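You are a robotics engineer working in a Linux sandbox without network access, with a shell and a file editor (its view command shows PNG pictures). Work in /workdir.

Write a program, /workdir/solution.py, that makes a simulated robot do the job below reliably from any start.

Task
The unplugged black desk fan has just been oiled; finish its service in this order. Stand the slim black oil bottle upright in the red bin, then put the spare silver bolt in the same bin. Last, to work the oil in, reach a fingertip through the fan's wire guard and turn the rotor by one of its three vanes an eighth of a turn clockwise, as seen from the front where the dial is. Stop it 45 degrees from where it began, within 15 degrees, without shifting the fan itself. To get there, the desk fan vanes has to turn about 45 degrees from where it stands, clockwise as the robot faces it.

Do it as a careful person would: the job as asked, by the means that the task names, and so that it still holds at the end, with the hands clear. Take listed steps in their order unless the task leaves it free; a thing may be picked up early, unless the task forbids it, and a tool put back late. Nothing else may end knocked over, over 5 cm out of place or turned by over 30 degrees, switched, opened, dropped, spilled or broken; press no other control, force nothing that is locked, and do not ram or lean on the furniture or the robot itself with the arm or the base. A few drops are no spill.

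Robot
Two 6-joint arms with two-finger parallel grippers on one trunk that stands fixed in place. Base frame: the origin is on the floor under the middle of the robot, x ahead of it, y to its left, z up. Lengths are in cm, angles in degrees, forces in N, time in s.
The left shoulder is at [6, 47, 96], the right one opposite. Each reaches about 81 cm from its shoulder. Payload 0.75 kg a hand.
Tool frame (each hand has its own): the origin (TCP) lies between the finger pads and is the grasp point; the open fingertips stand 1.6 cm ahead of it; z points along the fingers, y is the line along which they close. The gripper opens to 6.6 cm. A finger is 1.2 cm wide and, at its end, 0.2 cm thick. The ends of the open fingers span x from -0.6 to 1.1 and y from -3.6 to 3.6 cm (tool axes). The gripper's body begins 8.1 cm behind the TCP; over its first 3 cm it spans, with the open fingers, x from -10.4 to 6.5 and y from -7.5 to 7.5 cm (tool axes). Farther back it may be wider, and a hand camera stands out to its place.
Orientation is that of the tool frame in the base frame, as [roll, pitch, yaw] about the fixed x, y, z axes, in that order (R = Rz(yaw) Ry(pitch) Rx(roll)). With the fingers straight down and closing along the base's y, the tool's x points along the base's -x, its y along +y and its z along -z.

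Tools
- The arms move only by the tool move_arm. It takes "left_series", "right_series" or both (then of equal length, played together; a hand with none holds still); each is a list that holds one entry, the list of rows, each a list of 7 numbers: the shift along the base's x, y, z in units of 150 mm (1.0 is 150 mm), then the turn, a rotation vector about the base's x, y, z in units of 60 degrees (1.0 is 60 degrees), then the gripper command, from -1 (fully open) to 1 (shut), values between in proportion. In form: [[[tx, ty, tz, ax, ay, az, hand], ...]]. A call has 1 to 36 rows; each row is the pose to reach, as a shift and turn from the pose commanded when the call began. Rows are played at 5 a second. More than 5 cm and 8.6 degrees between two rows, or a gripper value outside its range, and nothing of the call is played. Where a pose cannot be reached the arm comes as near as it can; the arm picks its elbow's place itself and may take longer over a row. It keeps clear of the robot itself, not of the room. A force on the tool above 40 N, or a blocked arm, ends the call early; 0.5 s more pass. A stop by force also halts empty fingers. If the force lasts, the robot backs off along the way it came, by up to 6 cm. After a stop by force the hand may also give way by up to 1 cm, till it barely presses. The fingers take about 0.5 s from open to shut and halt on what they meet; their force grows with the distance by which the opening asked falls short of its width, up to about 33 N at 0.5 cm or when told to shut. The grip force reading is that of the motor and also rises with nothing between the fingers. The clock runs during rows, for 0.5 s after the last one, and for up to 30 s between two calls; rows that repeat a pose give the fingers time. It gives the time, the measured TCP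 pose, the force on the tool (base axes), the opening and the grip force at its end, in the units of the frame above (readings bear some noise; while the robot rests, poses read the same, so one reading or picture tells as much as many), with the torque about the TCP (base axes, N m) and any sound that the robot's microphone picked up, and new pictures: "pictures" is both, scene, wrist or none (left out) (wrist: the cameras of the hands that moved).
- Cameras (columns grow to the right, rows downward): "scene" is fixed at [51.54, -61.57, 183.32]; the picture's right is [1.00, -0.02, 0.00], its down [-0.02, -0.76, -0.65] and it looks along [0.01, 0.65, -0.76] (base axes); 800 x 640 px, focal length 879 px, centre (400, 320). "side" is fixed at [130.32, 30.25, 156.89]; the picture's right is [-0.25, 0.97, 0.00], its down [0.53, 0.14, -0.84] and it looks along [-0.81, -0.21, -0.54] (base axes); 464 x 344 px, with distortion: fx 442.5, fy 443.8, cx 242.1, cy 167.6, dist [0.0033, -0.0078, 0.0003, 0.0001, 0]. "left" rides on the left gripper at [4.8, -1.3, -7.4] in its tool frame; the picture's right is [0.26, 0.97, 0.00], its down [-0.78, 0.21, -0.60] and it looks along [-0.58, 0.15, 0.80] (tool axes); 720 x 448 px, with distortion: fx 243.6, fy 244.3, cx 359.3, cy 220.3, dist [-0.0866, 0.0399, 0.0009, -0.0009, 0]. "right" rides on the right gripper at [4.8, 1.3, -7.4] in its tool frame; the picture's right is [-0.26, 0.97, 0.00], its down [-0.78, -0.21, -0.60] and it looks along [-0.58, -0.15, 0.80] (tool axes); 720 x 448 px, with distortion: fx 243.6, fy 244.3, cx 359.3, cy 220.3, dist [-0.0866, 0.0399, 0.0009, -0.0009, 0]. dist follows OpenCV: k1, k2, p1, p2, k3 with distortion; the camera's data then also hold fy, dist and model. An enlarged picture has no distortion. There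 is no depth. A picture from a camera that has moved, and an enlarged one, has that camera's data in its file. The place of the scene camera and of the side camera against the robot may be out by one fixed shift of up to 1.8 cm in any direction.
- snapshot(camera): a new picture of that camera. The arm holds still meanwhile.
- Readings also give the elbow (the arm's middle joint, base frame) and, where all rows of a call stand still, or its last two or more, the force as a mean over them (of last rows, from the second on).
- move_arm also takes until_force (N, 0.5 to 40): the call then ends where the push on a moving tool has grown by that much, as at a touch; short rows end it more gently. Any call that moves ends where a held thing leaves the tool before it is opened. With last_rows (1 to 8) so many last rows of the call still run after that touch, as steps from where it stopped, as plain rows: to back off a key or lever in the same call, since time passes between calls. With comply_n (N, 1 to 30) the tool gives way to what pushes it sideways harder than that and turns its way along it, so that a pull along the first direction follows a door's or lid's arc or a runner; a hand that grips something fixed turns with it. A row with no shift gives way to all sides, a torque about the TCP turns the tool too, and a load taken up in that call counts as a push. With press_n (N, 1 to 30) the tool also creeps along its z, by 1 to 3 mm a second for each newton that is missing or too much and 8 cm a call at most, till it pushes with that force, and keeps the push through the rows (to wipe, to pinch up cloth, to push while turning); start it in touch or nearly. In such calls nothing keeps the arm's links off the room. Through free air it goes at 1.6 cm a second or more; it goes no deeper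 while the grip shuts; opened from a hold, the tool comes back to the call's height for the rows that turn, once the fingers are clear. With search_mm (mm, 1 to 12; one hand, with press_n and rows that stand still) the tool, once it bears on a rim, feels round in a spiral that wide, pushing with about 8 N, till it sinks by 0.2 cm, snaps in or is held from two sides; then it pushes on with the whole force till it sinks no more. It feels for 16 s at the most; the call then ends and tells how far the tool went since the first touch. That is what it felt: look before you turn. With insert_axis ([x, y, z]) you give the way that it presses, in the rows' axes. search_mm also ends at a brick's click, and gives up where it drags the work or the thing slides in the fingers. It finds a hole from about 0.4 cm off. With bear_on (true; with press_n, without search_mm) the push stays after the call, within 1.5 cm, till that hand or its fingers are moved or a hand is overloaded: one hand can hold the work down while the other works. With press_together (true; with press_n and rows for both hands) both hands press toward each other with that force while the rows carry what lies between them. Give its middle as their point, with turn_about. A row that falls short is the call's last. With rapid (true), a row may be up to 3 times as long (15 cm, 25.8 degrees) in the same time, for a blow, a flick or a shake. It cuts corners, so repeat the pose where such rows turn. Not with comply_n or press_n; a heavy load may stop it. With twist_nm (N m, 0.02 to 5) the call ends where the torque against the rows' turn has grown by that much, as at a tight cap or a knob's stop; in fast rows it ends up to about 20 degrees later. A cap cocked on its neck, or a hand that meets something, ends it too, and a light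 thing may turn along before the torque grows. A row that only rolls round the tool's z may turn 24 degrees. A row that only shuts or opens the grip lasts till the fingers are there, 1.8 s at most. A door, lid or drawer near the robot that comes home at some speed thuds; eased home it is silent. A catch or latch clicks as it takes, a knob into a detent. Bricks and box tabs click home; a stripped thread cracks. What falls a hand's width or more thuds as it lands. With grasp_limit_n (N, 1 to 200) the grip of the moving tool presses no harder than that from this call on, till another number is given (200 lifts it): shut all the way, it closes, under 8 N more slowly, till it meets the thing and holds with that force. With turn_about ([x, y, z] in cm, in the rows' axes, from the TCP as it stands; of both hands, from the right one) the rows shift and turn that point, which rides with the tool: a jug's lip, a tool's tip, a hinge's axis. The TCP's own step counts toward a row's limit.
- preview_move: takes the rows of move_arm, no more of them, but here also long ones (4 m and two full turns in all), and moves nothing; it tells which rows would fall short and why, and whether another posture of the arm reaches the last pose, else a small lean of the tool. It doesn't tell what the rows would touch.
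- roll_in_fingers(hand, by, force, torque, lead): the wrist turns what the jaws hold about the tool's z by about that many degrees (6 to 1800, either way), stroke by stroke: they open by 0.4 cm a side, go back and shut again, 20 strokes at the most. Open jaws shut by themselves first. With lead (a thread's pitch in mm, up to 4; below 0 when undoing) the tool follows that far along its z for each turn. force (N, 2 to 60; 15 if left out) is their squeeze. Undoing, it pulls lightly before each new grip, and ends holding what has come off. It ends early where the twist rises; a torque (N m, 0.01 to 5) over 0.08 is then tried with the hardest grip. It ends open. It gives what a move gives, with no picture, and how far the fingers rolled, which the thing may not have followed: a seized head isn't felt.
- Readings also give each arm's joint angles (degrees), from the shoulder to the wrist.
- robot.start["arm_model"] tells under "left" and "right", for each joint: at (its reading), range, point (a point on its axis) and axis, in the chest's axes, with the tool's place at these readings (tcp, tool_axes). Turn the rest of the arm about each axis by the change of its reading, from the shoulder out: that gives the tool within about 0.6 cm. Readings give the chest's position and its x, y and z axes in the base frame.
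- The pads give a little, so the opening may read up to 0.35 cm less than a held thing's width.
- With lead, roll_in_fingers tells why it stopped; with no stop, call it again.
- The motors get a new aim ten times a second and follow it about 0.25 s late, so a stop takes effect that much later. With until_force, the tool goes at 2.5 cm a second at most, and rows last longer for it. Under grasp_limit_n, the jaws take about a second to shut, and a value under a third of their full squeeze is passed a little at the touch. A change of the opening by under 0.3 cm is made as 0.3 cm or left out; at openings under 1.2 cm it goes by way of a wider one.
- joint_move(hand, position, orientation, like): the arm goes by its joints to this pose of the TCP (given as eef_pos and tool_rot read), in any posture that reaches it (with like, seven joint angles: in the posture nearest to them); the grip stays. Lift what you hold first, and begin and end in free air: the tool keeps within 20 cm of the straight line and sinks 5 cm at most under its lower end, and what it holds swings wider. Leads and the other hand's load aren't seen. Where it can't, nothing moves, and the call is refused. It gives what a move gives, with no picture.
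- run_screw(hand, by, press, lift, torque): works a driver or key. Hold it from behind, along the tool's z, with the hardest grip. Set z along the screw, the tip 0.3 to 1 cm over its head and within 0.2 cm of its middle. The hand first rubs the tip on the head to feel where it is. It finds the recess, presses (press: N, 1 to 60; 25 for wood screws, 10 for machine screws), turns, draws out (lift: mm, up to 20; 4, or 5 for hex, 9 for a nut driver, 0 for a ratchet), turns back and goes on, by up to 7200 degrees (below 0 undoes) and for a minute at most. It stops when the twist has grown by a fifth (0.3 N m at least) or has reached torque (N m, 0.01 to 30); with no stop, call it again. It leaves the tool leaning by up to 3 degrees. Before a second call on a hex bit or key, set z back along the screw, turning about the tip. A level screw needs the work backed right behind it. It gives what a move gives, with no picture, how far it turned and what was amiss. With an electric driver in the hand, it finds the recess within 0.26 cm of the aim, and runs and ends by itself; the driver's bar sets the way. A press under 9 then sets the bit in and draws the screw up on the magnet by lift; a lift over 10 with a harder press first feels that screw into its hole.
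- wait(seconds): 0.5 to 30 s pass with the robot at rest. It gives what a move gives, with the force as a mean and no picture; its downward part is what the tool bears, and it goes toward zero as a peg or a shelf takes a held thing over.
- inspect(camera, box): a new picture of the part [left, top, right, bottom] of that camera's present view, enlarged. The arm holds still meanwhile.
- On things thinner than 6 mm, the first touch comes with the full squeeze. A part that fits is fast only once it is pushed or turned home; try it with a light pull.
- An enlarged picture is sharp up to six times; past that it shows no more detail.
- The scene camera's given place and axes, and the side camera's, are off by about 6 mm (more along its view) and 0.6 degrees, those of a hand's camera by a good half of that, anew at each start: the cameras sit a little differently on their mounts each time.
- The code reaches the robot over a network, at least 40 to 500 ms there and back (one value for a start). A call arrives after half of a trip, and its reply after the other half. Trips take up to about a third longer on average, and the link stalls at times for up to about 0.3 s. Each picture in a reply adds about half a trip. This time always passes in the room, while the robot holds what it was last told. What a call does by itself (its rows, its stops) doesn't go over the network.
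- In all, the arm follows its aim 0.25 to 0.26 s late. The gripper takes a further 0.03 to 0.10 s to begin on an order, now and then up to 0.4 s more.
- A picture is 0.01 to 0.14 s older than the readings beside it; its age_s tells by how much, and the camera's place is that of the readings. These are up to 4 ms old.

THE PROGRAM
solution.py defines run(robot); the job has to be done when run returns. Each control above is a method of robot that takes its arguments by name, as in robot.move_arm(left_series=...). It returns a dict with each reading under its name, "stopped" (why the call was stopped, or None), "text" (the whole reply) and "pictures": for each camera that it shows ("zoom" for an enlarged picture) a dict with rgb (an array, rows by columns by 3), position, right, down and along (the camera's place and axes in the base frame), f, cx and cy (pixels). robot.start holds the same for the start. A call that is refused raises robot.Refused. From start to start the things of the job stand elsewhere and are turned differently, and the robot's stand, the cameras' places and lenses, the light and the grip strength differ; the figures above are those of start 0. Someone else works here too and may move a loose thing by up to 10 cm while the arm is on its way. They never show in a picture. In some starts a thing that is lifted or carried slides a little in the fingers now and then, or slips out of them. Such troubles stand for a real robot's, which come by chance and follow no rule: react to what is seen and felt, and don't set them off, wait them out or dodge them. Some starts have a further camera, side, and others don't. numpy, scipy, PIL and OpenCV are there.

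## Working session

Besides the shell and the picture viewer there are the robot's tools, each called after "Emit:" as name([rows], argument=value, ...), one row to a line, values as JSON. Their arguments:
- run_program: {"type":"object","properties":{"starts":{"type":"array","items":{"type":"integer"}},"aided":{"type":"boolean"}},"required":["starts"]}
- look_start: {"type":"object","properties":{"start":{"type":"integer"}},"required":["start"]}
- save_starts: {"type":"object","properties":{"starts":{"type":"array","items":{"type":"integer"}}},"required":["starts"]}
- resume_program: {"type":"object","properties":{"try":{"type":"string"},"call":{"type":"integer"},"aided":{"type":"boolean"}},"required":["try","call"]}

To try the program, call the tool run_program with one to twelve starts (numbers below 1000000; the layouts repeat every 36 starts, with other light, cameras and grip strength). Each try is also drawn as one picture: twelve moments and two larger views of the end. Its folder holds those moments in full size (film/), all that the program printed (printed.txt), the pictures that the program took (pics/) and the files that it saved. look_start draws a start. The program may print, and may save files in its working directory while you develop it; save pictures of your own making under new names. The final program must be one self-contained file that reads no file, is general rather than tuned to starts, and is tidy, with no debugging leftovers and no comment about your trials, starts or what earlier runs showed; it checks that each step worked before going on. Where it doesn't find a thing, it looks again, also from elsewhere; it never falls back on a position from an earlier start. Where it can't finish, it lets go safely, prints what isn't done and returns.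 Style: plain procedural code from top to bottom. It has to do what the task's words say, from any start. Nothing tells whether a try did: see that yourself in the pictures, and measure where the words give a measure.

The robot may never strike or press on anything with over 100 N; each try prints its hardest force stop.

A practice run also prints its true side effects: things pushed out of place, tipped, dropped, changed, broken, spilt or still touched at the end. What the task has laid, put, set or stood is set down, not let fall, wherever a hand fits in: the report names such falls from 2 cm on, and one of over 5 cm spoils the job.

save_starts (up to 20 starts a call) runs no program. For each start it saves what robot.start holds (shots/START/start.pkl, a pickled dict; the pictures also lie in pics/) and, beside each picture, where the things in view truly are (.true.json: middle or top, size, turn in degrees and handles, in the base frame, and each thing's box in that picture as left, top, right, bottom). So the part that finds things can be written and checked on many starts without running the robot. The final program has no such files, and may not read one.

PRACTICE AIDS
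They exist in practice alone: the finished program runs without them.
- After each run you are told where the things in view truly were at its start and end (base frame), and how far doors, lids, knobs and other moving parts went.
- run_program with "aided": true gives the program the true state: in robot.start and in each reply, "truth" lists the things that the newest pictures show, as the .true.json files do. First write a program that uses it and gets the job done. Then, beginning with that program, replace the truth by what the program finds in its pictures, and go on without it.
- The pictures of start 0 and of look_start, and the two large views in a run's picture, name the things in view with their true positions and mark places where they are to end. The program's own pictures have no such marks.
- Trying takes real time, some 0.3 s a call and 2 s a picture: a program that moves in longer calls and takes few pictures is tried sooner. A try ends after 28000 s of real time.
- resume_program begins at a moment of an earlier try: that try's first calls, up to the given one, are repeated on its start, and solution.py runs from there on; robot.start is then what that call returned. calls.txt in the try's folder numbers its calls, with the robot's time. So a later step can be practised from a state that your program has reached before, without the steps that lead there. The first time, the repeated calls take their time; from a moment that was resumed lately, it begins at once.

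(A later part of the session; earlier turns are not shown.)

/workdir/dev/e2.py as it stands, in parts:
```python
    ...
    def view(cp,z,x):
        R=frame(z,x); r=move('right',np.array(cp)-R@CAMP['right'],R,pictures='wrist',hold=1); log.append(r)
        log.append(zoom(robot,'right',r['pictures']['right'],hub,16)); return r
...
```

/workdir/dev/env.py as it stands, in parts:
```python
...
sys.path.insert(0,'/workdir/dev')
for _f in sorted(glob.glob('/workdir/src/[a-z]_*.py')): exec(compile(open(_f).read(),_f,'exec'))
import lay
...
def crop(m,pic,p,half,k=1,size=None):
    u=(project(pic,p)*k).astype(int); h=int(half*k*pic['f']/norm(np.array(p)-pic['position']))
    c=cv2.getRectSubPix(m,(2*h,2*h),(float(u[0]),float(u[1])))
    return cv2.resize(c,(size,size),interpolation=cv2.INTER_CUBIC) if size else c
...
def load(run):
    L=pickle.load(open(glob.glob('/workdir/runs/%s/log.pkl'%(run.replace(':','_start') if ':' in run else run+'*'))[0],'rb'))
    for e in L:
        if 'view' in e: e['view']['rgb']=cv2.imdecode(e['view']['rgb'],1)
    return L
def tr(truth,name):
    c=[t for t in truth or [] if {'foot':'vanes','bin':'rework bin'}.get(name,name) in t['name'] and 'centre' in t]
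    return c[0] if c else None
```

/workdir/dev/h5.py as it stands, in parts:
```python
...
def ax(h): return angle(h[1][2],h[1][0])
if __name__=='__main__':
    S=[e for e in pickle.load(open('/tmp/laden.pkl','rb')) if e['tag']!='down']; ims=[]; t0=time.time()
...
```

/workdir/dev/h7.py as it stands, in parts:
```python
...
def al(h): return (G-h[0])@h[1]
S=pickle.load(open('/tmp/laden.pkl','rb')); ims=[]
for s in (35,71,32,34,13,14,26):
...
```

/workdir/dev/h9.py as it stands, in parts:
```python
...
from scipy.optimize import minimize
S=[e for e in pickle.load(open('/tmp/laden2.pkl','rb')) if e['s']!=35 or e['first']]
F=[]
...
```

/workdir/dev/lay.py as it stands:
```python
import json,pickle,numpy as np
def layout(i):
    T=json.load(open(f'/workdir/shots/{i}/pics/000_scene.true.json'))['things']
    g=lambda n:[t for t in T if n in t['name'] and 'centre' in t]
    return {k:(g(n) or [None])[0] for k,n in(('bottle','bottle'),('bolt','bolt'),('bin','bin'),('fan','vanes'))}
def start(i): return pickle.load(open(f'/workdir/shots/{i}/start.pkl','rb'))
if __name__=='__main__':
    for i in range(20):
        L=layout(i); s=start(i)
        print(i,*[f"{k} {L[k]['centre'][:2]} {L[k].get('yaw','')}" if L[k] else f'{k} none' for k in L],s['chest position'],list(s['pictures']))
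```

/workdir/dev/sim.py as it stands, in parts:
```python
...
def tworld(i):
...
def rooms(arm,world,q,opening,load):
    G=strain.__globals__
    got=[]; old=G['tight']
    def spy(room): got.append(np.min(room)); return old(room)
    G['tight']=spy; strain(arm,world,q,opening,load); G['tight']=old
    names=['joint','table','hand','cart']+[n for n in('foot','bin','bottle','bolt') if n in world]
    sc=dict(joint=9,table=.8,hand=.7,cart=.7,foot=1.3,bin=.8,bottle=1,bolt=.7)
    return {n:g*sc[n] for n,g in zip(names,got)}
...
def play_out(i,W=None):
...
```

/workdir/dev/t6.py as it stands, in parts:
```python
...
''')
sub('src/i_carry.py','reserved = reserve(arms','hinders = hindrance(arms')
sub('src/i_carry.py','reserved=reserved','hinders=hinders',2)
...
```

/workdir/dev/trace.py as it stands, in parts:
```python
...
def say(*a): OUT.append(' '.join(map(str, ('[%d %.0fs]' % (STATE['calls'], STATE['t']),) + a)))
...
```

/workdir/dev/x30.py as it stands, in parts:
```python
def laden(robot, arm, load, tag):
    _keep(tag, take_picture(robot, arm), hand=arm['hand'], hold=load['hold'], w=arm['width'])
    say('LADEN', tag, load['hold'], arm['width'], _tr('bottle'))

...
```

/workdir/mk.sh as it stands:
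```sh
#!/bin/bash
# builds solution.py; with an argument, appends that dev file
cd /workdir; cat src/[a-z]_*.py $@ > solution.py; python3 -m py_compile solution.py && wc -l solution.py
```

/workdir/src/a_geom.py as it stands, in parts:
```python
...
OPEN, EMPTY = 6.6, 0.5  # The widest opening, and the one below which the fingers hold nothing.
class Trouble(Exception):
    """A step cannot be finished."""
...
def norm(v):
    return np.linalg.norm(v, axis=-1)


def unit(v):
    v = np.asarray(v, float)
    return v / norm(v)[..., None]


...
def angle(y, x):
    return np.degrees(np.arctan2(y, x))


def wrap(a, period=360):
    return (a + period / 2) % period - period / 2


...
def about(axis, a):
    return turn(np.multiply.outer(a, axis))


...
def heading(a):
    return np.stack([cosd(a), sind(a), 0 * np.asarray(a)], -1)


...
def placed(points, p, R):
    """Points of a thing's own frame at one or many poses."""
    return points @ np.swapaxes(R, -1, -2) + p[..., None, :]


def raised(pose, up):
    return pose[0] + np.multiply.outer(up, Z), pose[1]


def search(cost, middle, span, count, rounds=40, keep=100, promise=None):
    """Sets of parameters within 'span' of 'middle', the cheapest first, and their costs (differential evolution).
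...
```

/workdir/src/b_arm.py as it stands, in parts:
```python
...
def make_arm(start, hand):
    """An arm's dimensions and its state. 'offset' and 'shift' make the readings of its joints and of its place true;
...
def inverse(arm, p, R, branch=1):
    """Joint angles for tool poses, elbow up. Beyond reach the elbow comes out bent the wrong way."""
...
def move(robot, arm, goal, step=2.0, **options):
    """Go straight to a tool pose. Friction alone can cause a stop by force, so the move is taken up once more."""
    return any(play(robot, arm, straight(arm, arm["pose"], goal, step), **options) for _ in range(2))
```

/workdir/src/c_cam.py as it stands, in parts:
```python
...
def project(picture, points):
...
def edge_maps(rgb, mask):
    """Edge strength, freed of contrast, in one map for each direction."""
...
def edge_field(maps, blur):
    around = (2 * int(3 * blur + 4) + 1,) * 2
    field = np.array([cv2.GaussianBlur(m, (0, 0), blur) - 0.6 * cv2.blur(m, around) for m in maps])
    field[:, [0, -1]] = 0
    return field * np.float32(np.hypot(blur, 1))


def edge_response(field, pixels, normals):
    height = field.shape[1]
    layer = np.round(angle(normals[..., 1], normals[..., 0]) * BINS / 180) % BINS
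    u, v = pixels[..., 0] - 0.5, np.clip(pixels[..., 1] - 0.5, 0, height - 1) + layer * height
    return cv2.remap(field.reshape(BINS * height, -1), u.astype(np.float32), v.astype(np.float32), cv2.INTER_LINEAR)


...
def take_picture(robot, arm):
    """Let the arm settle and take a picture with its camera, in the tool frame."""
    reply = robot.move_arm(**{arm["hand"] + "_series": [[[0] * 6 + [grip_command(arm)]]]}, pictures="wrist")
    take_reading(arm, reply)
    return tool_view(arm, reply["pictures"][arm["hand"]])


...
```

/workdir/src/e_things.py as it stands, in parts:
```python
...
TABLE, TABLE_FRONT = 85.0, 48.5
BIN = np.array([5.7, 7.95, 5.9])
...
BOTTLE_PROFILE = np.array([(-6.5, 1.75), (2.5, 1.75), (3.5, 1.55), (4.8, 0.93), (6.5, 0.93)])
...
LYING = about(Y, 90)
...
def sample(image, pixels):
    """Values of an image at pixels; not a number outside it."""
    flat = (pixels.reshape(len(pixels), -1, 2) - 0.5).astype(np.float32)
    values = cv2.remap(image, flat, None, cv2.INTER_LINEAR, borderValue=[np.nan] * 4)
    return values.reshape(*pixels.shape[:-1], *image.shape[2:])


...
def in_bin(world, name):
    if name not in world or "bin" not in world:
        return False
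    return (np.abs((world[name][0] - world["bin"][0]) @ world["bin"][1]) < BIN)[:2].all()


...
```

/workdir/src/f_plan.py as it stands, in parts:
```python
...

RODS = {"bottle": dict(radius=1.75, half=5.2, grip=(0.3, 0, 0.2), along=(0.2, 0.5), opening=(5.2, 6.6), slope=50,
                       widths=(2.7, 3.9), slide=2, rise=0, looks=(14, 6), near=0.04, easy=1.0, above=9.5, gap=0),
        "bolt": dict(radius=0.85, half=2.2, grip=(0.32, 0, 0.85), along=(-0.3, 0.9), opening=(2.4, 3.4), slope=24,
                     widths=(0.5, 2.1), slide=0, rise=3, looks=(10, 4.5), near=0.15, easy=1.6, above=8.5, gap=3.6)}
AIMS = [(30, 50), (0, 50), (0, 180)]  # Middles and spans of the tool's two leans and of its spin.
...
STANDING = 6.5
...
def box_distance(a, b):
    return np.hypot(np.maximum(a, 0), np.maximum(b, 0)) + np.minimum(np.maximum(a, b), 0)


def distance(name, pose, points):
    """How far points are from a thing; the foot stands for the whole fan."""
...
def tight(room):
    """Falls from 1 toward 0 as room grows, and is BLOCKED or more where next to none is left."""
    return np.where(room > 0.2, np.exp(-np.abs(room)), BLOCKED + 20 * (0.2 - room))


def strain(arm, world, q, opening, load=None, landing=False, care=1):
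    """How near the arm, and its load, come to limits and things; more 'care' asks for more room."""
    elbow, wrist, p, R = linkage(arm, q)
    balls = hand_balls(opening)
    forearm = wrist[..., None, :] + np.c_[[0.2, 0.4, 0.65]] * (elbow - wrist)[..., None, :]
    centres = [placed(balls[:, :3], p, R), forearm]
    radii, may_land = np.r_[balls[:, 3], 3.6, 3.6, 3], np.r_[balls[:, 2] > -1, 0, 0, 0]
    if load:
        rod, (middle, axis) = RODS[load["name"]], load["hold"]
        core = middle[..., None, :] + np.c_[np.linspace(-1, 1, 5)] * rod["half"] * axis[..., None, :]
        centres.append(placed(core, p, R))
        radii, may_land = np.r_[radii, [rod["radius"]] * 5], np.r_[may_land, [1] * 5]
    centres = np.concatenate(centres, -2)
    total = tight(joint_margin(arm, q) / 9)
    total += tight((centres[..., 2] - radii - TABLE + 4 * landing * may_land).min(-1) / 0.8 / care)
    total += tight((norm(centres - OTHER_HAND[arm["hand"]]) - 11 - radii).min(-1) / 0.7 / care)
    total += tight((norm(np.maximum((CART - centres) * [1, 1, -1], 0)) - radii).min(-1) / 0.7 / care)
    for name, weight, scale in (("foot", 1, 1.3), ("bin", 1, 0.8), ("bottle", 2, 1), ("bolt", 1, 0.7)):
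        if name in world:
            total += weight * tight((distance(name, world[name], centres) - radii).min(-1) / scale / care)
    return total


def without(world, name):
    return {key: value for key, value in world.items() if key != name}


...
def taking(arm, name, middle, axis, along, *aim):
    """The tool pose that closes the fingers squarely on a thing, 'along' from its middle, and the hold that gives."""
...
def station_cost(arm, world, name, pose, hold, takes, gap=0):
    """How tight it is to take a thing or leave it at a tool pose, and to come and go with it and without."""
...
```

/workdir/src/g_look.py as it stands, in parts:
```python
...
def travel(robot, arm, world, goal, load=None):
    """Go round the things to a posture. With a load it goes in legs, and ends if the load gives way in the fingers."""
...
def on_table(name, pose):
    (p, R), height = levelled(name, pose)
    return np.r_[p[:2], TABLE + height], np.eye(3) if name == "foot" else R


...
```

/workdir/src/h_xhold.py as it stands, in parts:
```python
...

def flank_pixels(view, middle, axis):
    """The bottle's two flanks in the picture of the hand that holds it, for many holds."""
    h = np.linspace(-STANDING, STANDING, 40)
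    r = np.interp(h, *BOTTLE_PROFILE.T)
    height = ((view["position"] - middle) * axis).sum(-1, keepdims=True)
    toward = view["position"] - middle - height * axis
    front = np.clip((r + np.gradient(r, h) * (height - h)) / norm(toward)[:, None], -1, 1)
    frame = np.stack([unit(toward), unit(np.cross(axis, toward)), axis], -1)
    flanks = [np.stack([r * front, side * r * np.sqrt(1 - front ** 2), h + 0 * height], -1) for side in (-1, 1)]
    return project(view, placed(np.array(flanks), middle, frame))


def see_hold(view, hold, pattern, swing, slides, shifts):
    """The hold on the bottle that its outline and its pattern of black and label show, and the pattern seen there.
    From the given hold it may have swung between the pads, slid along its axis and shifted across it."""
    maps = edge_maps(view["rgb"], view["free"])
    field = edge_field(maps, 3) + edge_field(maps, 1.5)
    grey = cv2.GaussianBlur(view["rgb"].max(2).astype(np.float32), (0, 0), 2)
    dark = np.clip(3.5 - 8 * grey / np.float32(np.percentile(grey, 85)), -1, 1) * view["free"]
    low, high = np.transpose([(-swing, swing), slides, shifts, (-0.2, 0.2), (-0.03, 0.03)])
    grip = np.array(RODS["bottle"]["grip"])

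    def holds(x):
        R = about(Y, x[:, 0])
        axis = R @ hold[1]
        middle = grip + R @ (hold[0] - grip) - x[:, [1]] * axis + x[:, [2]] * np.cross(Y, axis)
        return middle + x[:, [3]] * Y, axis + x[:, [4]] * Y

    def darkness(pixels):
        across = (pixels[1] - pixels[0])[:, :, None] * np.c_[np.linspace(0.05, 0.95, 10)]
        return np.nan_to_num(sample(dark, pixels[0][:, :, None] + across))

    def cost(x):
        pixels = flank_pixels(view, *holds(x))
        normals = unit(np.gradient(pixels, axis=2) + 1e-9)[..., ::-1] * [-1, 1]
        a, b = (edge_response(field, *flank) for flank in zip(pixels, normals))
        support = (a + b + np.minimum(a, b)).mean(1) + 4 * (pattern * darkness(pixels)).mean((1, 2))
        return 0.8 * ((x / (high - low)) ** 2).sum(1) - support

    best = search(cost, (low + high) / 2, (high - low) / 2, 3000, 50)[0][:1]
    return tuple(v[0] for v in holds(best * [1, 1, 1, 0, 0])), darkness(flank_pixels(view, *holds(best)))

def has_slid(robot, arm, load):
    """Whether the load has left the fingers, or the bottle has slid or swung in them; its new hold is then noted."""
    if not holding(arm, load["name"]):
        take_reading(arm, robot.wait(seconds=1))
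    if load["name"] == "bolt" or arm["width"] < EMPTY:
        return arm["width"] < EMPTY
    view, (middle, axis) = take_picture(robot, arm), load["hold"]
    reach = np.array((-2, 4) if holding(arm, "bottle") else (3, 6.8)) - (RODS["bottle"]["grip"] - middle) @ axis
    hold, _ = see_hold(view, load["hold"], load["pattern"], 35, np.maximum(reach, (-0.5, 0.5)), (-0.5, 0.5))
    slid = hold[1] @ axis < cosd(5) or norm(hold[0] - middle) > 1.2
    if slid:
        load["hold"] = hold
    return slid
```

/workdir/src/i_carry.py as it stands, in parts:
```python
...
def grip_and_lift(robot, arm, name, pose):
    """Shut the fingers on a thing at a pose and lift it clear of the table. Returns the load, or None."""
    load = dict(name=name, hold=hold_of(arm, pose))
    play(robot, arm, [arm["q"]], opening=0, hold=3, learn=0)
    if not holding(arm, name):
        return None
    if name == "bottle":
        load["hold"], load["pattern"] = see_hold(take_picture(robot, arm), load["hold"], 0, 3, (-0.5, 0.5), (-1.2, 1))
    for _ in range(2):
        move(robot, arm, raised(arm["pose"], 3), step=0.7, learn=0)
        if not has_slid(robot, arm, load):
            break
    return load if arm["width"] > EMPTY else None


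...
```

```bash
cd /workdir/dev && cat > h10.py <<'EOF'
from env import *
G=np.array(RODS['bottle']['grip'])
def ax(h): return angle(h[1][2],h[1][0])
def al(h): return (G-h[0])@h[1]
H=np.linspace(-STANDING, STANDING, 40)
def flank_pixels(view, middle, axis, ends=4):
    r = np.interp(H, *BOTTLE_PROFILE.T)
    height = ((view["position"] - middle) * axis).sum(-1, keepdims=True)
    toward = view["position"] - middle - height * axis
    front = np.arccos(np.clip((r + np.gradient(r, H) * (height - H)) / norm(toward)[:, None], -1, 1))
    h=H
    if ends:
        rim = np.linspace(0.1, 1, ends, endpoint=False)
        front = np.c_[front[:, :1] * rim, front, front[:, -1:] * rim[::-1] + np.pi * (height > STANDING) * (1 - rim[::-1])]
        r, h = np.pad(r, ends, "edge"), np.pad(H, ends, "edge")
    frame = np.stack([unit(toward), unit(np.cross(axis, toward)), axis], -1)
    flanks = [np.stack([r * np.cos(front), side * r * np.sin(front), h + 0 * height], -1) for side in (-1, 1)]
    return project(view, placed(np.array(flanks), middle, frame))
CACHE={}
def see(view, hold, pattern, swing, slides, shifts, ends, wb, wl, pen):
    if id(view) not in CACHE:
        maps = edge_maps(view["rgb"], view["free"])
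        field = edge_field(maps, 3) + edge_field(maps, 1.5)
        grey = cv2.GaussianBlur(view["rgb"].max(2).astype(np.float32), (0, 0), 2)
        CACHE.clear(); CACHE[id(view)]=field,np.clip(3.5 - 8 * grey / np.float32(np.percentile(grey, 85)), -1, 1) * view["free"]
    field,dark=CACHE[id(view)]
    low, high = np.transpose([(-swing, swing), slides, shifts, (-0.2, 0.2), (-0.03, 0.03)])
    def holds(x):
        R = about(Y, x[:, 0]); axis = R @ hold[1]
        middle = G + R @ (hold[0] - G) - x[:, [1]] * axis + x[:, [2]] * np.cross(Y, axis)
        return middle + x[:, [3]] * Y, axis + x[:, [4]] * Y
    def darkness(pixels):
        across = (pixels[1] - pixels[0])[:, :, None] * np.c_[np.linspace(0.05, 0.95, 10)]
        return np.nan_to_num(sample(dark, pixels[0][:, :, None] + across))
    def cost(x):
        pixels = flank_pixels(view, *holds(x), ends)
        normals = unit(np.gradient(pixels, axis=2) + 1e-9)[..., ::-1] * [-1, 1]
        a, b = (edge_response(field, *flank) for flank in zip(pixels, normals))
        return pen * ((x / (high - low)) ** 2).sum(1) - (a + b + np.minimum(a, b)).mean(1) - (pattern * darkness(pixels)).sum((1, 2))
    best = search(cost, (low + high) / 2, (high - low) / 2, 3000, 50)[0][:1]
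    d=darkness(flank_pixels(view, *holds(best), ends))[0]
    lab=np.minimum(d,0)*(np.pad(H,ends,'edge')<2)[:,None]
    return tuple(v[0] for v in holds(best * [1, 1, 1, 0, 0])), wb*np.maximum(d,0)/400+wl*lab/(10-lab.sum())
PAIRS=[]
for e in pickle.load(open('/tmp/laden2.pkl','rb')):
    if e['first']: ref=e; PAIRS.append((ref,[]))
    else: PAIRS[-1][1].append(e)
S=pickle.load(open('/tmp/laden.pkl','rb'))
for s in (35,71,32,34,14,26):
    E=[e for e in S if e['s']==s and e['tag']!='down']; ref=[e for e in E if e['tag']=='lifted'][-1]
    PAIRS.append((ref,[e for e in E if e is not ref]))
def test(ends,wb,wl,pen,sh):
    out=[]; T_=[];Z_=[]
    for ref,E in PAIRS:
        h,pat=see(ref['view'],ref['hold'],0,3,(-.1,.1),(-1.2,1),ends,wb,wl,pen); o=[]
        for e in E[:4]:
            g,_=see(e['view'],h,pat,35,np.maximum(np.array((-2,4) if e['w']>2.7 else (3,6.8))-al(h),(-.5,.5)),(-sh,sh),ends,wb,wl,pen)
            p,R=e['arms'][e['hand']]['pose']; T=tr(e['truth'],'bottle')
            dt=np.degrees(np.arccos((R@g[1])[2]))-T['tilt']; dz=(p+R@g[0])[2]-T['centre'][2]; T_.append(dt); Z_.append(dz)
            if abs(dt)>4.5 or abs(dz)>1: out.append('%d/%d:%.0f,%.1f'%(e['s'],e['call'],dt,dz))
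    print((ends,wb,wl,pen,sh),'n',len(T_),'med %.1f %.2f'%(np.median(np.abs(T_)),np.median(np.abs(Z_))),*out,flush=True)
if __name__=='__main__':
    for a in eval(sys.argv[1]): test(*a)
EOF
(python3 h10.py "[(0,4,0,.8,.5),(4,4,0,.8,.5),(4,4,1.5,.8,.5),(4,4,1.5,.8,.8),(4,8,1.5,.8,.8)]" > /tmp/a.txt &  python3 h10.py "[(0,4,1.5,.8,.5),(4,4,3,.8,.8),(6,4,2,1.5,.8),(4,2,1.5,.8,.8),(6,6,2,2.5,1)]" > /tmp/b.txt; wait); cat /tmp/a.txt /tmp/b.txt
```

```text
(0, 4, 0, 0.8, 0.5) n 53 med 1.0 0.25 35/42:16,-1.9 35/44:15,-1.7 35/48:-18,-1.4 35/75:-18,-1.4 35/40:25,1.0 35/73:20,-0.6 71/38:4,2.9 71/40:14,0.4 71/42:-12,0.6 32/41:-0,1.3
(4, 4, 0, 0.8, 0.5) n 53 med 0.9 0.19 35/42:17,-1.3 35/44:15,-0.1 35/48:-18,-1.4 35/75:-18,-1.3 35/38:18,0.2 35/40:26,0.8 35/42:-8,-0.1 35/73:21,-1.0 71/38:4,2.9 71/40:13,0.5 71/42:3,2.9 32/41:-1,2.7 14/44:-6,0.5 26/42:-5,-0.2
(4, 4, 1.5, 0.8, 0.5) n 53 med 0.9 0.20 35/38:8,0.3 35/40:-10,0.4 35/42:9,0.4 71/38:2,1.2 32/41:-1,2.7 26/42:-5,-0.2
(4, 4, 1.5, 0.8, 0.8) n 53 med 1.2 0.19 35/48:8,0.1 35/75:7,0.1 35/38:6,0.4 35/40:-5,0.4 35/42:7,0.4 71/38:2,1.2 32/41:-1,2.7 14/44:-6,0.5 26/42:-5,-0.2
(4, 8, 1.5, 0.8, 0.8) n 53 med 1.3 0.21 35/42:15,-1.4 35/44:8,0.5 35/48:8,0.1 35/75:8,0.1 35/38:5,0.3 35/40:-5,0.4 35/42:7,0.4 71/38:4,3.0 71/40:-6,0.3 32/41:-1,2.7 26/42:-5,-0.2
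(0, 4, 1.5, 0.8, 0.5) n 53 med 0.8 0.23 35/44:7,0.3 35/75:8,-0.2 35/38:13,0.6 35/40:-11,0.4 35/42:12,0.4 32/41:-0,1.3
(4, 4, 3, 0.8, 0.8) n 53 med 0.9 0.19 35/44:8,0.5 35/75:9,-0.2 35/38:5,0.3 35/40:-6,0.2 35/42:7,0.4 32/41:-1,2.7 26/42:-5,-0.2
(6, 4, 2, 1.5, 0.8) n 53 med 1.1 0.18 35/48:9,0.1 35/75:9,0.2 1/44:-2,1.3 35/38:6,0.4 35/40:-5,0.4 35/42:7,0.4 32/41:-1,2.7 34/42:5,0.1 26/42:-5,-0.2
(4, 2, 1.5, 0.8, 0.8) n 53 med 1.0 0.18 35/75:6,0.1 35/38:5,0.3 35/40:-5,0.4 35/42:7,0.4 71/38:1,1.2 32/41:-1,2.7 14/44:-6,0.5 26/42:-5,-0.2
(6, 6, 2, 2.5, 1) n 53 med 1.3 0.20 35/42:7,0.0 35/48:14,0.3 35/75:15,0.5 1/42:-3,1.0 1/44:-2,1.3 35/38:6,0.4 35/40:-8,0.4 35/42:7,0.4 71/38:2,1.6 71/40:-5,0.3 32/39:-1,3.3 32/41:-1,2.7 32/43:-1,3.1 26/42:-6,-0.2
```

```bash
cd /workdir/dev && (python3 h10.py "[(0,2,3,.8,.7),(0,0,3,.8,.7),(0,1,2,.8,.8),(0,2,2,.4,.8)]" > /tmp/a.txt &  python3 h10.py "[(4,1,3,.8,.7),(4,2,3,.4,.8),(0,2,5,.8,.8),(4,0,2,.5,.8)]" > /tmp/b.txt; wait); cat /tmp/a.txt /tmp/b.txt
```

```text
(0, 2, 3, 0.8, 0.7) n 53 med 0.8 0.23 35/75:9,-0.2 35/38:8,0.3 35/40:-9,0.4 35/42:9,0.4 32/41:-0,1.3
(0, 0, 3, 0.8, 0.7) n 53 med 0.8 0.17 35/75:9,-0.2 35/38:8,0.3 35/40:-9,0.4 35/42:9,0.4 32/41:-0,1.3 26/42:-5,0.2
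(0, 1, 2, 0.8, 0.8) n 53 med 0.8 0.18 35/75:9,-0.2 35/38:6,0.3 35/40:-8,0.5 35/42:8,0.5 71/40:-5,-0.1 32/41:-0,1.3
(0, 2, 2, 0.4, 0.8) n 53 med 0.9 0.19 35/75:9,-0.2 35/38:6,0.3 35/40:-8,0.5 35/42:8,0.5 26/42:-5,-0.5
(4, 1, 3, 0.8, 0.7) n 53 med 0.7 0.15 35/38:6,0.4 35/40:-7,0.5 35/42:7,0.5 26/42:-5,-0.2
(4, 2, 3, 0.4, 0.8) n 53 med 0.7 0.15 6/88:4,1.1 35/38:5,0.3 35/40:-5,0.4 35/42:6,0.2 14/44:-6,0.5
(0, 2, 5, 0.8, 0.8) n 53 med 0.8 0.25 35/75:9,-0.2 8/86:-0,-1.2 8/92:-1,-1.3 35/38:6,0.3 35/40:-8,0.5 35/42:8,0.4 32/41:-0,1.3 34/40:26,-0.4 14/42:20,-0.1
(4, 0, 2, 0.5, 0.8) n 53 med 0.9 0.14 35/38:5,0.3 35/40:-5,0.4 35/42:7,0.5 14/44:-6,0.5
```

```bash
cd /workdir && python3 - <<'EOF'
p='src/h_xhold.py'; s=open(p).read()
old=s[s.index('def flank_pixels'):s.index('def has_slid')]
new='''def flank_pixels(view, middle, axis):
    """The two halves of the bottle's outline in the picture of the hand that holds it, for many holds."""
    h, rim = np.linspace(-STANDING, STANDING, 40), np.array([0.1, 0.3, 0.55, 0.8])
    r = np.interp(h, *BOTTLE_PROFILE.T)
    height = ((view["position"] - middle) * axis).sum(-1, keepdims=True)
    toward = view["position"] - middle - height * axis
    a = np.degrees(np.arccos(np.clip((r + np.gradient(r, h) * (height - h)) / norm(toward)[:, None], -1, 1)))
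    a = np.c_[a[:, :1] * rim, a, a[:, -1:] * rim[::-1] + 180 * (height > STANDING) * (1 - rim[::-1])]
    r, h = (np.pad(v, len(rim), "edge")[:, None] for v in (r, h))
    frame = np.stack([unit(toward), unit(np.cross(axis, toward)), axis], -1)
    return project(view, placed(r * heading(np.array([-a, a])) + h * Z, middle, frame))


def see_hold(view, hold, label, swing, slides, shifts):
    """The hold that the bottle's outline and label show, and where on the bottle the label is then seen.
    From the given hold it may have swung between the pads, slid along its axis and shifted across it."""
    maps = edge_maps(view["rgb"], view["free"])
    field = edge_field(maps, 3) + edge_field(maps, 1.5)
    grey = cv2.GaussianBlur(view["rgb"].max(2).astype(np.float32), (0, 0), 2)
    light = np.clip(8 * grey / np.float32(np.percentile(grey, 85)) - 3.5, -1, 1) * view["free"]
    low, high = np.transpose([(-swing, swing), slides, shifts, (-0.2, 0.2), (-0.03, 0.03)])
    grip = np.array(RODS["bottle"]["grip"])

    def holds(x):
        R = about(Y, x[:, 0])
        axis = R @ hold[1]
        middle = grip + R @ (hold[0] - grip) - x[:, [1]] * axis + x[:, [2]] * np.cross(Y, axis)
        return middle + x[:, [3]] * Y, axis + x[:, [4]] * Y

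    def lightness(pixels):
        left, right = pixels[:, :, 4:30, None]
        return np.nan_to_num(sample(light, left + (right - left) * np.c_[np.linspace(0.05, 0.95, 10)]))

    def cost(x):
        pixels = flank_pixels(view, *holds(x))
        normals = unit(np.gradient(pixels, axis=2) + 1e-9)[..., ::-1] * [-1, 1]
        a, b = (edge_response(field, *flank) for flank in zip(pixels, normals))
        match = (label * lightness(pixels)).sum((1, 2)) / (10 + np.sum(label))
        return 0.7 * ((x / (high - low)) ** 2).sum(1) - (a + b + np.minimum(a, b)).mean(1) - 2.5 * match

    best = search(cost, (low + high) / 2, (high - low) / 2, 3000, 50)[0][:1]
    return tuple(v[0] for v in holds(best * [1, 1, 1, 0, 0])), lightness(flank_pixels(view, *holds(best))).clip(0)


'''
s=s.replace(old,new).replace('load["pattern"], 35, np.maximum(reach, (-0.5, 0.5)), (-0.5, 0.5))','load["label"], 35, np.maximum(reach, (-0.5, 0.5)), (-0.75, 0.75))')
open(p,'w').write(s)
p='src/i_carry.py'; s=open(p).read()
s=s.replace('load["hold"], load["pattern"] = see_hold(take_picture(robot, arm), load["hold"], 0, 3, (-0.5, 0.5), (-1.2, 1))','load["hold"], load["label"] = see_hold(take_picture(robot, arm), load["hold"], 0, 2, (-0.1, 0.1), (-1.2, 1))')
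open(p,'w').write(s)
EOF
cd dev && cat > h11.py <<'EOF'
import h10
from env import *
def see(view,hold,pat,swing,sl,sh,*a): return see_hold(view,hold,pat,min(swing,35) if swing>5 else 2,sl,sh)
h10.see=see
t=time.time(); h10.test(0,0,0,0,.75); print(time.time()-t)
EOF
python3 h11.py; grep -n "find\|plan" ../runs/037_start35/trace.txt | tail -12 | cut -c1-170; sed -n 1,60p sim.py
```

```text
(0, 0, 0, 0, 0.75) n 53 med 1.0 0.14 35/38:5,0.4 35/40:-6,0.4 35/42:7,0.5 14/44:-6,0.5 26/42:-5,-0.2
22.10843276977539
25:[75 270s]  plan bottle left direct 3.40 grip [   0.7   -2.9  -15.4 -180. ] rest [59.1 18.5 91.5] gap 0.0 fall 0.0 slope 29
28:[82 287s]  find bin [64.7 17.3 85. ] d[ 1.1 -0.4  0. ] yaw -74  0.56 0.29 0.55
31:[124 343s]  find bin [64.5 17.4 85. ] d[ 1.1 -0.6  0. ] yaw -76  0.43 0.56 0.30 0.59
32:[124 343s]  find foot [ 73.5 -15.6  85. ] d[ 0.6 -0.6  0. ]   0.13 0.20 0.01 0.18
33:[124 343s]  find bottle None   0.04 0.04 -0.05 -0.04
34:[124 343s]  find bolt [ 58.6 -26.3  85.8] d[ 0.4 -0.9 -0.1] yaw 56  -0.40 0.27 0.57 -0.06
35:[128 377s]  find bin [64.  17.5 85. ] d[ 0.6 -0.5  0. ] yaw -76  0.55 0.61 0.43 0.56 0.30 0.59
36:[128 377s]  find foot [ 73.2 -15.5  85. ] d[ 0.3 -0.5  0. ]   0.19 0.15 0.13 0.20 0.01 0.18
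37:[128 377s]  find bottle [64.4 17.5 86.8] d[ 0.6 -0.3 -0.2] yaw -11 LYING 0.11 0.05 0.11 0.05 -0.03 0.00
38:[128 377s]  find bolt [ 58.5 -26.1  85.8] d[ 0.3 -0.7 -0.1] yaw 59  0.11 0.40 -0.40 0.27 0.57 -0.06
39:[130 418s]  plan bottle left direct 0.89 grip [ -0.3  44.1  20.9 -20.7] rest [68.  17.9 91.5] gap 0.0 fall 0.0 slope 49
40:[130 418s]  plan bottle left direct 0.95 grip [-0.3 48.9 16.   3.1] rest [68.5 17.8 91.5] gap 0.0 fall 0.0 slope 51
"""offline check of the carry paths: ideal arms, true world. sim.py first last"""
from env import *
DUMP=[]
def tworld(i):
    L=lay.layout(i%20); c=lambda n:np.array(L[n]['centre'])
    W=dict(bin=(np.r_[c('bin')[:2],TABLE],about(Z,L['bin']['yaw'])),foot=(c('fan')-FOOT_TO_RIM,np.eye(3)),bottle=(c('bottle'),np.eye(3)),
           bolt=(np.r_[c('bolt')[:2],TABLE+.85],about(Z,L['bolt']['yaw'])@LYING))
    if 20<=i<30:
        fy,bo,bi,bl={20:(-20,(53.4,-8.4),(63.8,6.1,142),(59.5,-25.3,88)),21:(-20,(56.7,-4.7),(67.2,7.1,93),(57.2,-22.4,-15)),22:(-20,(54,-5),(58.2,19.8,107),(57.3,-25.6,114)),23:(-15,(55.3,-.1),(56.1,16.4,-34),(55.8,-17.2,-154)),24:(-20,(51.6,-14.8),(55.7,5.2,78),(50,-25.1,179)),25:(-20,(52.6,-2.7),(61.2,10.9,155),(57.2,-11.2,-152)),26:(-25,(55,-10.5),(54.7,4.9,143),(57,-17.8,4)),27:(-20,(53.8,-10.4),(61.5,17.9,8),(52.6,-19.3,-44)),28:(-20,(55.7,-5.1),(61.2,20.4,-131),(54.6,-28.7,-42)),29:(-25,(53.2,-13.3),(55.3,3.4,-6),(50.7,-21.8,-1))}[i]
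        return dict(bin=(np.r_[bi[:2],TABLE],about(Z,bi[2])),foot=(np.array([69.3,fy,111.5])-FOOT_TO_RIM,np.eye(3)),bottle=(np.r_[bo,91.5],np.eye(3)),bolt=(np.r_[bl[:2],85.85],about(Z,bl[2])@LYING))
    if i>=20:
        r=np.random.default_rng(i); fy=W['foot'][0][1]
        while True:
            W['bin']=(np.array([r.uniform(55,66) if i<1000 else r.uniform(63,70),fy+(r.uniform(24.5,41) if i<1000 else r.uniform(19,32)),TABLE]),about(Z,r.uniform(-180,180)))
            W['bottle']=(np.array([r.uniform(50,62),fy+r.uniform(0,21),TABLE+STANDING]),np.eye(3))
            W['bolt']=(np.array([r.uniform(50.4,59),fy+r.uniform(-10,8),TABLE+.85]),about(Z,r.uniform(-180,180))@LYING)
            if distance('bin',W['bin'],W['foot'][0])>11 and placed(BIN_HULL,*W['bin'])[:,0].min()>TABLE_FRONT and distance('bin',W['bin'],W['bottle'][0]-4*Z)>4.5 and not in_bin(W,'bottle') and min(norm((W[n][0]-W['foot'][0])[:2]) for n in('bottle','bolt'))>14.5 and norm((W['bolt'][0]-W['bottle'][0])[:2])>5.2: break
    return W
def rooms(arm,world,q,opening,load):
    G=strain.__globals__
    got=[]; old=G['tight']
    def spy(room): got.append(np.min(room)); return old(room)
    G['tight']=spy; strain(arm,world,q,opening,load); G['tight']=old
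    names=['joint','table','hand','cart']+[n for n in('foot','bin','bottle','bolt') if n in world]
    sc=dict(joint=9,table=.8,hand=.7,cart=.7,foot=1.3,bin=.8,bottle=1,bolt=.7)
    return {n:g*sc[n] for n,g in zip(names,got)}
def go(arm,world,goal,load,tag):
    DUMP.append((dict(arm),dict(world),goal,load,tag)); path=plan_way(arm,world,goal,load); dense=np.concatenate([np.linspace(a,b,4) for a,b in zip([arm['q']]+list(path),path)])
    r=rooms(arm,world,dense,arm['width'],load); p,R=linkage(arm,dense)[2:]
    s=' '.join('%s %.1f'%(k,v) for k,v in r.items() if v<(2 if k=='joint' else 1.8 if not(load and k=='table') else 1))
    if load and load['name']=='bottle':
        tilt=np.degrees(np.arccos((R@load['hold'][1])[:,2].min())); s+=' tilt %.0f'%tilt*int(tilt>25)
    if load:
        m=p+R@load['hold'][0]; s+=' x %.0f'%m[:,0].min()*int(m[:,0].min()<49.5); s+=' high %.0f'%(m[:,2].max()-TABLE)*int(m[:,2].max()>TABLE+20)
    d=np.abs(goal-arm['q']).max()
    at(arm,goal); return ' [%s %.0f%s]'%(tag,d,' '*bool(s)+s) if s or d>200 and load else ''
def at(arm,q): arm['q']=q; arm['pose']=linkage(arm,q)[2:]
def rest(arm):
    pl=LOOKOUTS[arm['hand']][0]; return inverse(arm,np.array(pl[:3],float),about(Z,pl[3])@about(Y,180-pl[4])@about(Z,pl[5]))
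def play_out(i,W=None):
    W=W or tworld(i); s=lay.start(0); arms={h:make_arm(s,h) for h in('left','right')}; out=[]; tried=[]
    for a in arms.values(): at(a,rest(a))
    for _ in range(7):
        name='bolt' if is_put_away(W,'bottle') else 'bottle'
        if is_put_away(W,name): break
        plan=choose_plan(arms,W,name,tried)
        if plan is None: out.append('NOPLAN '+name); break
        tried.append(route(plan)); arm=plan['arm']; rod=RODS[name]
        pose,hold=taking(arm,name,W[name][0],W[name][1][:,2],*plan['grip']); t='%s:%s%s %.1f a%.1f'%(name[:4],arm['hand'][0],'>'*bool(plan['partner']),plan['cost'],plan['grip'][0])
        arm['width']=arm['opening']=OPEN
        t+=go(arm,W,inverse(arm,*backed(name,pose,rod['looks'][0])),None,'to')
        at(arm,inverse(arm,*raised(pose,3))); arm['width']=3.3 if name=='bottle' else .84; arm['opening']=0; del W[name]
        load=dict(name=name,hold=hold); partner=plan['partner']
        plan=plan_carry(arm,W,name,partner,hold,hindrance(arms,W,name)); t+=' / %.1f'%plan['cost']
        spot=plan['spot']; t+=' f%.1f'%plan['fall']*int(plan['fall']>1.5)
        t+=go(arm,W,inverse(arm,*raised(spot,rod['above']-plan['gap'] if partner is None else 4)),load,'carry')
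        if partner is None and name=='bolt': t+=' b%.1f'%rooms(arm,W,inverse(arm,*spot),2.4,load)['bottle']
        if partner is None and name=='bottle': t+=' @%.0f,%.0f'%tuple((plan['rest'][0]-W['bin'][0])[:2])
        at(arm,inverse(arm,*spot)); W[name]=plan['rest']
        arm['width']=arm['opening']=rod['opening'][0]; at(arm,inverse(arm,*backed(name,spot,12)))
```

```bash
cd /workdir/dev && sed -n 60,80p sim.py; cat > s30.py <<'EOF'
"""can a bottle that lies in the bin (or on the table) be taken up again?"""
from sim import *
s=lay.start(0)
def trial(i,where):
    W=tworld(i); r=np.random.default_rng(i)
    while True:
        yaw=r.uniform(-180,180); R=about(Z,yaw)@LYING
        if where=='bin':
            p=placed(np.array([[r.uniform(-4,4),r.uniform(-2,2),2]]),*W['bin'])[0]
            ends=(p+np.outer([-6.3,6],R[:,2])-W['bin'][0])@W['bin'][1]
            if (np.abs(ends[:,:2])<BIN[:2]-[1.7,.5]).all(): break
        else:
            p=np.r_[W['bottle'][0][:2]+5*R[:2,2],TABLE+1.75]; c=p+np.outer([-5,0,5],R[:,2])
            if p[0]>50 and min(distance(n,W[n],c).min() for n in('bin','foot','bolt'))>1.8 and not in_bin({**W,'bottle':(p,R)},'bottle'): break
    W['bottle']=on_table('bottle',(p,R))
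    return W,yaw,(p-W['bin'][0])@W['bin'][1]
if __name__=='__main__':
    for i in range(int(sys.argv[2]),int(sys.argv[3])):
        W,yaw,uv=trial(i,sys.argv[1]); print('yaw %.0f'%yaw,uv[:2],end=' ',flush=True); play_out(i,W)
EOF
(timeout 560 python3 s30.py bin 0 12 > /tmp/a.txt & timeout 560 python3 s30.py table 0 12 > /tmp/b.txt; wait); cut -c1-250 /tmp/a.txt; echo; cut -c1-250 /tmp/b.txt
```

```text
        arm['width']=arm['opening']=rod['opening'][0]; at(arm,inverse(arm,*backed(name,spot,12)))
        t+=go(arm,W,rest(arm),None,'home'); out.append(t)
    print(i,W['bin'][0][:2].round(),'%.0f'%(angle(*W['bin'][1][1::-1,0])%180),'f%.0f'%W['foot'][0][1],' | '.join(out),flush=True)
if __name__=='__main__':
    for i in (eval(sys.argv[1]) if len(sys.argv)==2 else range(int(sys.argv[1]),int(sys.argv[2]))):
        DUMP.clear(); play_out(i); pickle.dump(DUMP,open('/tmp/ways_%d.pkl'%i,'wb'))
yaw 38 [1.84 0.17] 0 [66. 21.] 120 f-15 NOPLAN bottle
yaw -166 [ 0.23 -0.16] 1 [55. 13.] 121 f-20 NOPLAN bottle
yaw -147 [0.8  0.91] 2 [61. 18.] 135 f-20 NOPLAN bottle
yaw -149 [-2.11  1.21] 3 [57. 13.] 113 f-25 NOPLAN bottle
yaw -151 [ 0.86 -0.49] 4 [61. 10.] 118 f-15 NOPLAN bottle
yaw 180 [ 1.22 -1.06] 5 [58.  6.] 71 f-25 NOPLAN bottle
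yaw 63 [-1.36  0.72] 6 [60. 16.] 149 f-20 NOPLAN bottle
yaw 45 [3.18 1.1 ] 7 [55.  8.] 134 f-20 NOPLAN bottle
yaw 104 [ 2.96 -0.44] 8 [60.  5.] 5 f-20 NOPLAN bottle
yaw -99 [-0.98  0.49] 9 [56. 16.] 146 f-20 NOPLAN bottle
yaw 27 [2.03 1.31] 10 [66. 13.] 101 f-20 NOPLAN bottle
yaw -134 [-0.01  0.41] 

yaw 49 [ 9.46 -6.43] 0 [66. 21.] 120 f-15 NOPLAN bottle
yaw 4 [-18.6   11.43] 1 [55. 13.] 121 f-20 NOPLAN bottle
yaw 113 [  9.08 -23.73] 2 [61. 18.] 135 f-20 bott:r> 2.5 a0.0 / 1.3 [carry 161  tilt 90] | bott:l 1.2 a0.7 / 0.8 @6,2 | bolt:r> 1.3 a0.6 / 0.8 | bolt:l 0.9 a0.6 / 0.5 b2.9
yaw 30 [-20.76  10.28] 3 [57. 13.] 113 f-25 NOPLAN bottle
yaw 39 [-15.2   15.67] 4 [61. 10.] 118 f-15 NOPLAN bottle
yaw 6 [-12.06  -8.04] 5 [58.  6.] 71 f-25 NOPLAN bottle
yaw 175 [-10.6   29.45] 6 [60. 16.] 149 f-20 bott:r> 2.1 a0.1 / 1.6 [carry 108  tilt 90] | bott:l 1.0 a0.7 / 0.6 @-0,-6 | bolt:r> 1.5 a0.6 / 0.9 | bolt:l 1.1 a0.6 / 0.7 b2.7
yaw 45 [ 13.46 -13.51] 7 [55.  8.] 134 f-20 NOPLAN bottle
yaw -62 [ 8.7  13.62] 
```

```bash
cd /workdir && cp -r src /tmp/src_try && python3 - <<'EOF'
p='/tmp/src_try/f_plan.py'; s=open(p).read()
old='''    total += tight((centres[..., 2] - radii - TABLE + 4 * landing * may_land).min(-1) / 0.8 / care)
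'''
new='''    over_table = box_distance(TABLE_FRONT - 2 - centres[..., 0], centres[..., 2] - TABLE)
    total += tight((over_table - radii + 4 * landing * may_land).min(-1) / 0.8 / care)
'''
assert old in s; open(p,'w').write(s.replace(old,new))
EOF
cd dev && sed -i "s#glob.glob('/workdir/src/\[a-z\]_\*.py')#glob.glob(__import__('os').environ.get('SRC','/workdir/src')+'/[a-z]_*.py')#" env.py && grep -n SRC env.py && (SRC=/tmp/src_try timeout 500 python3 s30.py table 0 4 > /tmp/a.txt & SRC=/tmp/src_try timeout 500 python3 s30.py table 4 8 > /tmp/b.txt; wait); cut -c1-250 /tmp/a.txt /tmp/b.txt
```

```text
4:for _f in sorted(glob.glob(__import__('os').environ.get('SRC','/workdir/src')+'/[a-z]_*.py')): exec(compile(open(_f).read(),_f,'exec'))
yaw 49 [ 9.46 -6.43] 0 [66. 21.] 120 f-15 NOPLAN bottle
yaw 4 [-18.6   11.43] 1 [55. 13.] 121 f-20 bott:r> 3.4 a-0.3 / 2.3 [carry 154  tilt 90] | bott:l 1.0 a0.7 / 0.7 @6,0 | bolt:r> 1.6 a-1.0 / 1.2 | bolt:l 1.3 a-1.2 / 0.5 b2.9
yaw 113 [  9.08 -23.73] 2 [61. 18.] 135 f-20 bott:r> 2.4 a-0.0 / 1.3 [carry 162  tilt 90] | bott:l 1.0 a0.7 / 0.8 @6,2 | bolt:r> 1.3 a0.6 / 0.8 | bolt:l 0.9 a0.6 / 0.5 b2.8
yaw 30 [-20.76  10.28] 3 [57. 13.] 113 f-25 NOPLAN bottle
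yaw 39 [-15.2   15.67] 4 [61. 10.] 118 f-15 bott:r> 4.3 a-0.3 / 3.1 [carry 139  tilt 90] | bott:l 1.2 a0.7 / 0.8 @6,-0 | bolt:r> 2.2 a0.3 / 1.1 | bolt:l 1.4 a0.6 / 0.8 b3.3
yaw 6 [-12.06  -8.04] 5 [58.  6.] 71 f-25 NOPLAN bottle
yaw 175 [-10.6   29.45] 6 [60. 16.] 149 f-20 bott:r> 2.1 a0.1 / 1.6 [carry 108  tilt 90] | bott:l 1.0 a0.7 / 0.6 @-0,-6 | bolt:r> 1.5 a0.6 / 0.9 | bolt:l 1.1 a0.6 / 0.7 b2.7
yaw 45 [ 13.46 -13.51] 7 [55.  8.] 134 f-20 bott:r 4.2 a0.3 / 3.5 [carry 146  tilt 90 x 49] @-7,-1 | bolt:r> 2.8 a-1.1 / 1.6 | bolt:l 2.5 a-1.2 / 1.4 f1.7 b2.5
```

```bash
cd /workdir && cp /tmp/src_try/f_plan.py src/f_plan.py && sed -i 's/opening=(5.2, 6.6)/opening=(5.2, 4.6)/' /tmp/src_try/f_plan.py && cd dev && (SRC=/tmp/src_try timeout 500 python3 s30.py bin 0 5 > /tmp/a.txt & SRC=/tmp/src_try timeout 500 python3 s30.py bin 5 10 > /tmp/b.txt; wait); cut -c1-200 /tmp/a.txt /tmp/b.txt
```

```text
yaw 38 [1.84 0.17] 0 [66. 21.] 120 f-15 NOPLAN bottle
yaw -166 [ 0.23 -0.16] 1 [55. 13.] 121 f-20 NOPLAN bottle
yaw -147 [0.8  0.91] 2 [61. 18.] 135 f-20 NOPLAN bottle
yaw -149 [-2.11  1.21] 3 [57. 13.] 113 f-25 NOPLAN bottle
yaw -151 [ 0.86 -0.49] 4 [61. 10.] 118 f-15 NOPLAN bottle
yaw 180 [ 1.22 -1.06] 5 [58.  6.] 71 f-25 NOPLAN bottle
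yaw 63 [-1.36  0.72] 6 [60. 16.] 149 f-20 NOPLAN bottle
yaw 45 [3.18 1.1 ] 7 [55.  8.] 134 f-20 NOPLAN bottle
yaw 104 [ 2.96 -0.44] 8 [60.  5.] 5 f-20 NOPLAN bottle
yaw -99 [-0.98  0.49] 9 [56. 16.] 146 f-20 NOPLAN bottle
```

```bash
cd /workdir/dev && cat > s31.py <<'EOF'
from s30 import *
for i in range(10):
    W,yaw,uv=trial(i,'bin'); o=[]
    for h in('left','right'):
        arm=make_arm(s,h); others=without(W,'bottle')
        def f(x): return taking(arm,'bottle',W['bottle'][0],W['bottle'][1][:,2],*x.T)
        x,c=search(lambda x:station_cost(arm,others,'bottle',*f(x),True),*np.array([(.2,2.5)]+AIMS).T,4000,60,250)
        pose,hold=f(x[:1]); r=rooms(arm,others,inverse(arm,*pose),RODS['bottle']['opening'][1],None)
        o.append('%s %.1f %s hz %.2f bin %.1f j %.0f'%(h[0],c[0],x[0].round(0),hold[1][0,2],r['bin'],r['joint']))
    print(i,'yaw %.0f rel %.0f'%(yaw,wrap(yaw-angle(*W['bin'][1][1::-1,1]),180)),uv[:2].round(1),*o,sep=' | ')
EOF
SRC=/tmp/src_try python3 s31.py
```

```text
0 | yaw 38 rel 8 | [1.8 0.2] | l 29.4 [-2. 27.  6. 88.] hz 0.30 bin -0.6 j 10 | r 232.2 [  -2.   69.   -1. -150.] hz 0.92 bin 10.3 j -92
1 | yaw -166 rel -17 | [ 0.2 -0.2] | l 18.0 [ -2.  15.  25. 178.] hz -0.49 bin -0.1 j 13 | r 62.3 [ 3. 57.  1.  1.] hz -0.66 bin -1.0 j 2
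2 | yaw -147 rel -12 | [0.8 0.9] | l 21.2 [ -1.  22.  22. -66.] hz -0.50 bin -0.3 j 12 | r 213.0 [ -1.  71. -13. 169.] hz -0.94 bin 4.4 j -88
3 | yaw -149 rel 8 | [-2.1  1.2] | l 25.8 [ -1.  23.  16. -90.] hz -0.39 bin -0.5 j 18 | r 29.8 [   2.   52.    5. -144.] hz -0.73 bin -0.6 j 6
4 | yaw -151 rel 1 | [ 0.9 -0.5] | l 30.3 [  3.  21. -13. 134.] hz 0.04 bin -0.6 j 11 | r 91.2 [  3.  65.  -7. -15.] hz -0.89 bin -1.3 j -2
5 | yaw 180 rel 19 | [ 1.2 -1.1] | l 16.5 [  1.  30.  20. 146.] hz -0.59 bin -0.1 j 14 | r 45.8 [ 3. 50. -1. 37.] hz -0.54 bin -1.2 j 4
6 | yaw 63 rel 4 | [-1.4  0.7] | l 28.5 [ 3. 20. -2. 36.] hz -0.05 bin -0.6 j 12 | r 179.7 [ -2.  74.   3. -36.] hz 0.94 bin -1.4 j -20
7 | yaw 45 rel 1 | [3.2 1.1] | l 31.9 [  -2.   28.    5. -158.] hz 0.15 bin -0.7 j 11 | r 37.3 [-2. 48. 13. 59.] hz 0.73 bin -0.5 j 6
8 | yaw 104 rel 9 | [ 3.  -0.4] | l 21.1 [ 3. 31.  9. 53.] hz -0.33 bin -0.3 j 21 | r 28.7 [ -2.  46.  -9. -65.] hz 0.26 bin -0.5 j 7
9 | yaw -99 rel 25 | [-1.   0.5] | l 27.4 [ -1.   4.  -1. -21.] hz 0.04 bin -0.5 j 13 | r 132.7 [  3.  68.  -0. 134.] hz -0.81 bin -1.4 j -7
```

```bash
cd /workdir && cat > dev/x32.py <<'EOF'


# dev harness: knock the bottle over first, then go on as usual until the bottle is in the bin
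_pu = pick_up
def pick_up(robot, plan, world, name, confirmed):
    if STATE.get('knocked'): return _pu(robot, plan, world, name, confirmed)
    STATE['knocked'] = True; arm = plan['arm']
    pose = raised(taking(arm, name, world[name][0], Z, *plan['grip'])[0], 4.5)
    ahead = unit(pose[1][:, 2] * [1, 1, 0])
    travel(robot, arm, world, inverse(arm, pose[0] - 7 * ahead + 4 * Z, pose[1]))
    move(robot, arm, (pose[0] - 5 * ahead, pose[1]), opening=1)
    move(robot, arm, (pose[0] + 2.5 * ahead, pose[1]), step=0.6)
    move(robot, arm, (pose[0] - 4 * ahead + 7 * Z, pose[1]), opening=OPEN)
    say('KNOCKED', ahead)
_cp = choose_plan
def choose_plan(arms, world, name, tried):
    if name == 'bolt': raise Trouble('(harness) bottle done')
    return _cp(arms, world, name, tried)
EOF
./mk.sh dev/trace.py dev/x32.py
```

```text
1523 solution.py
```

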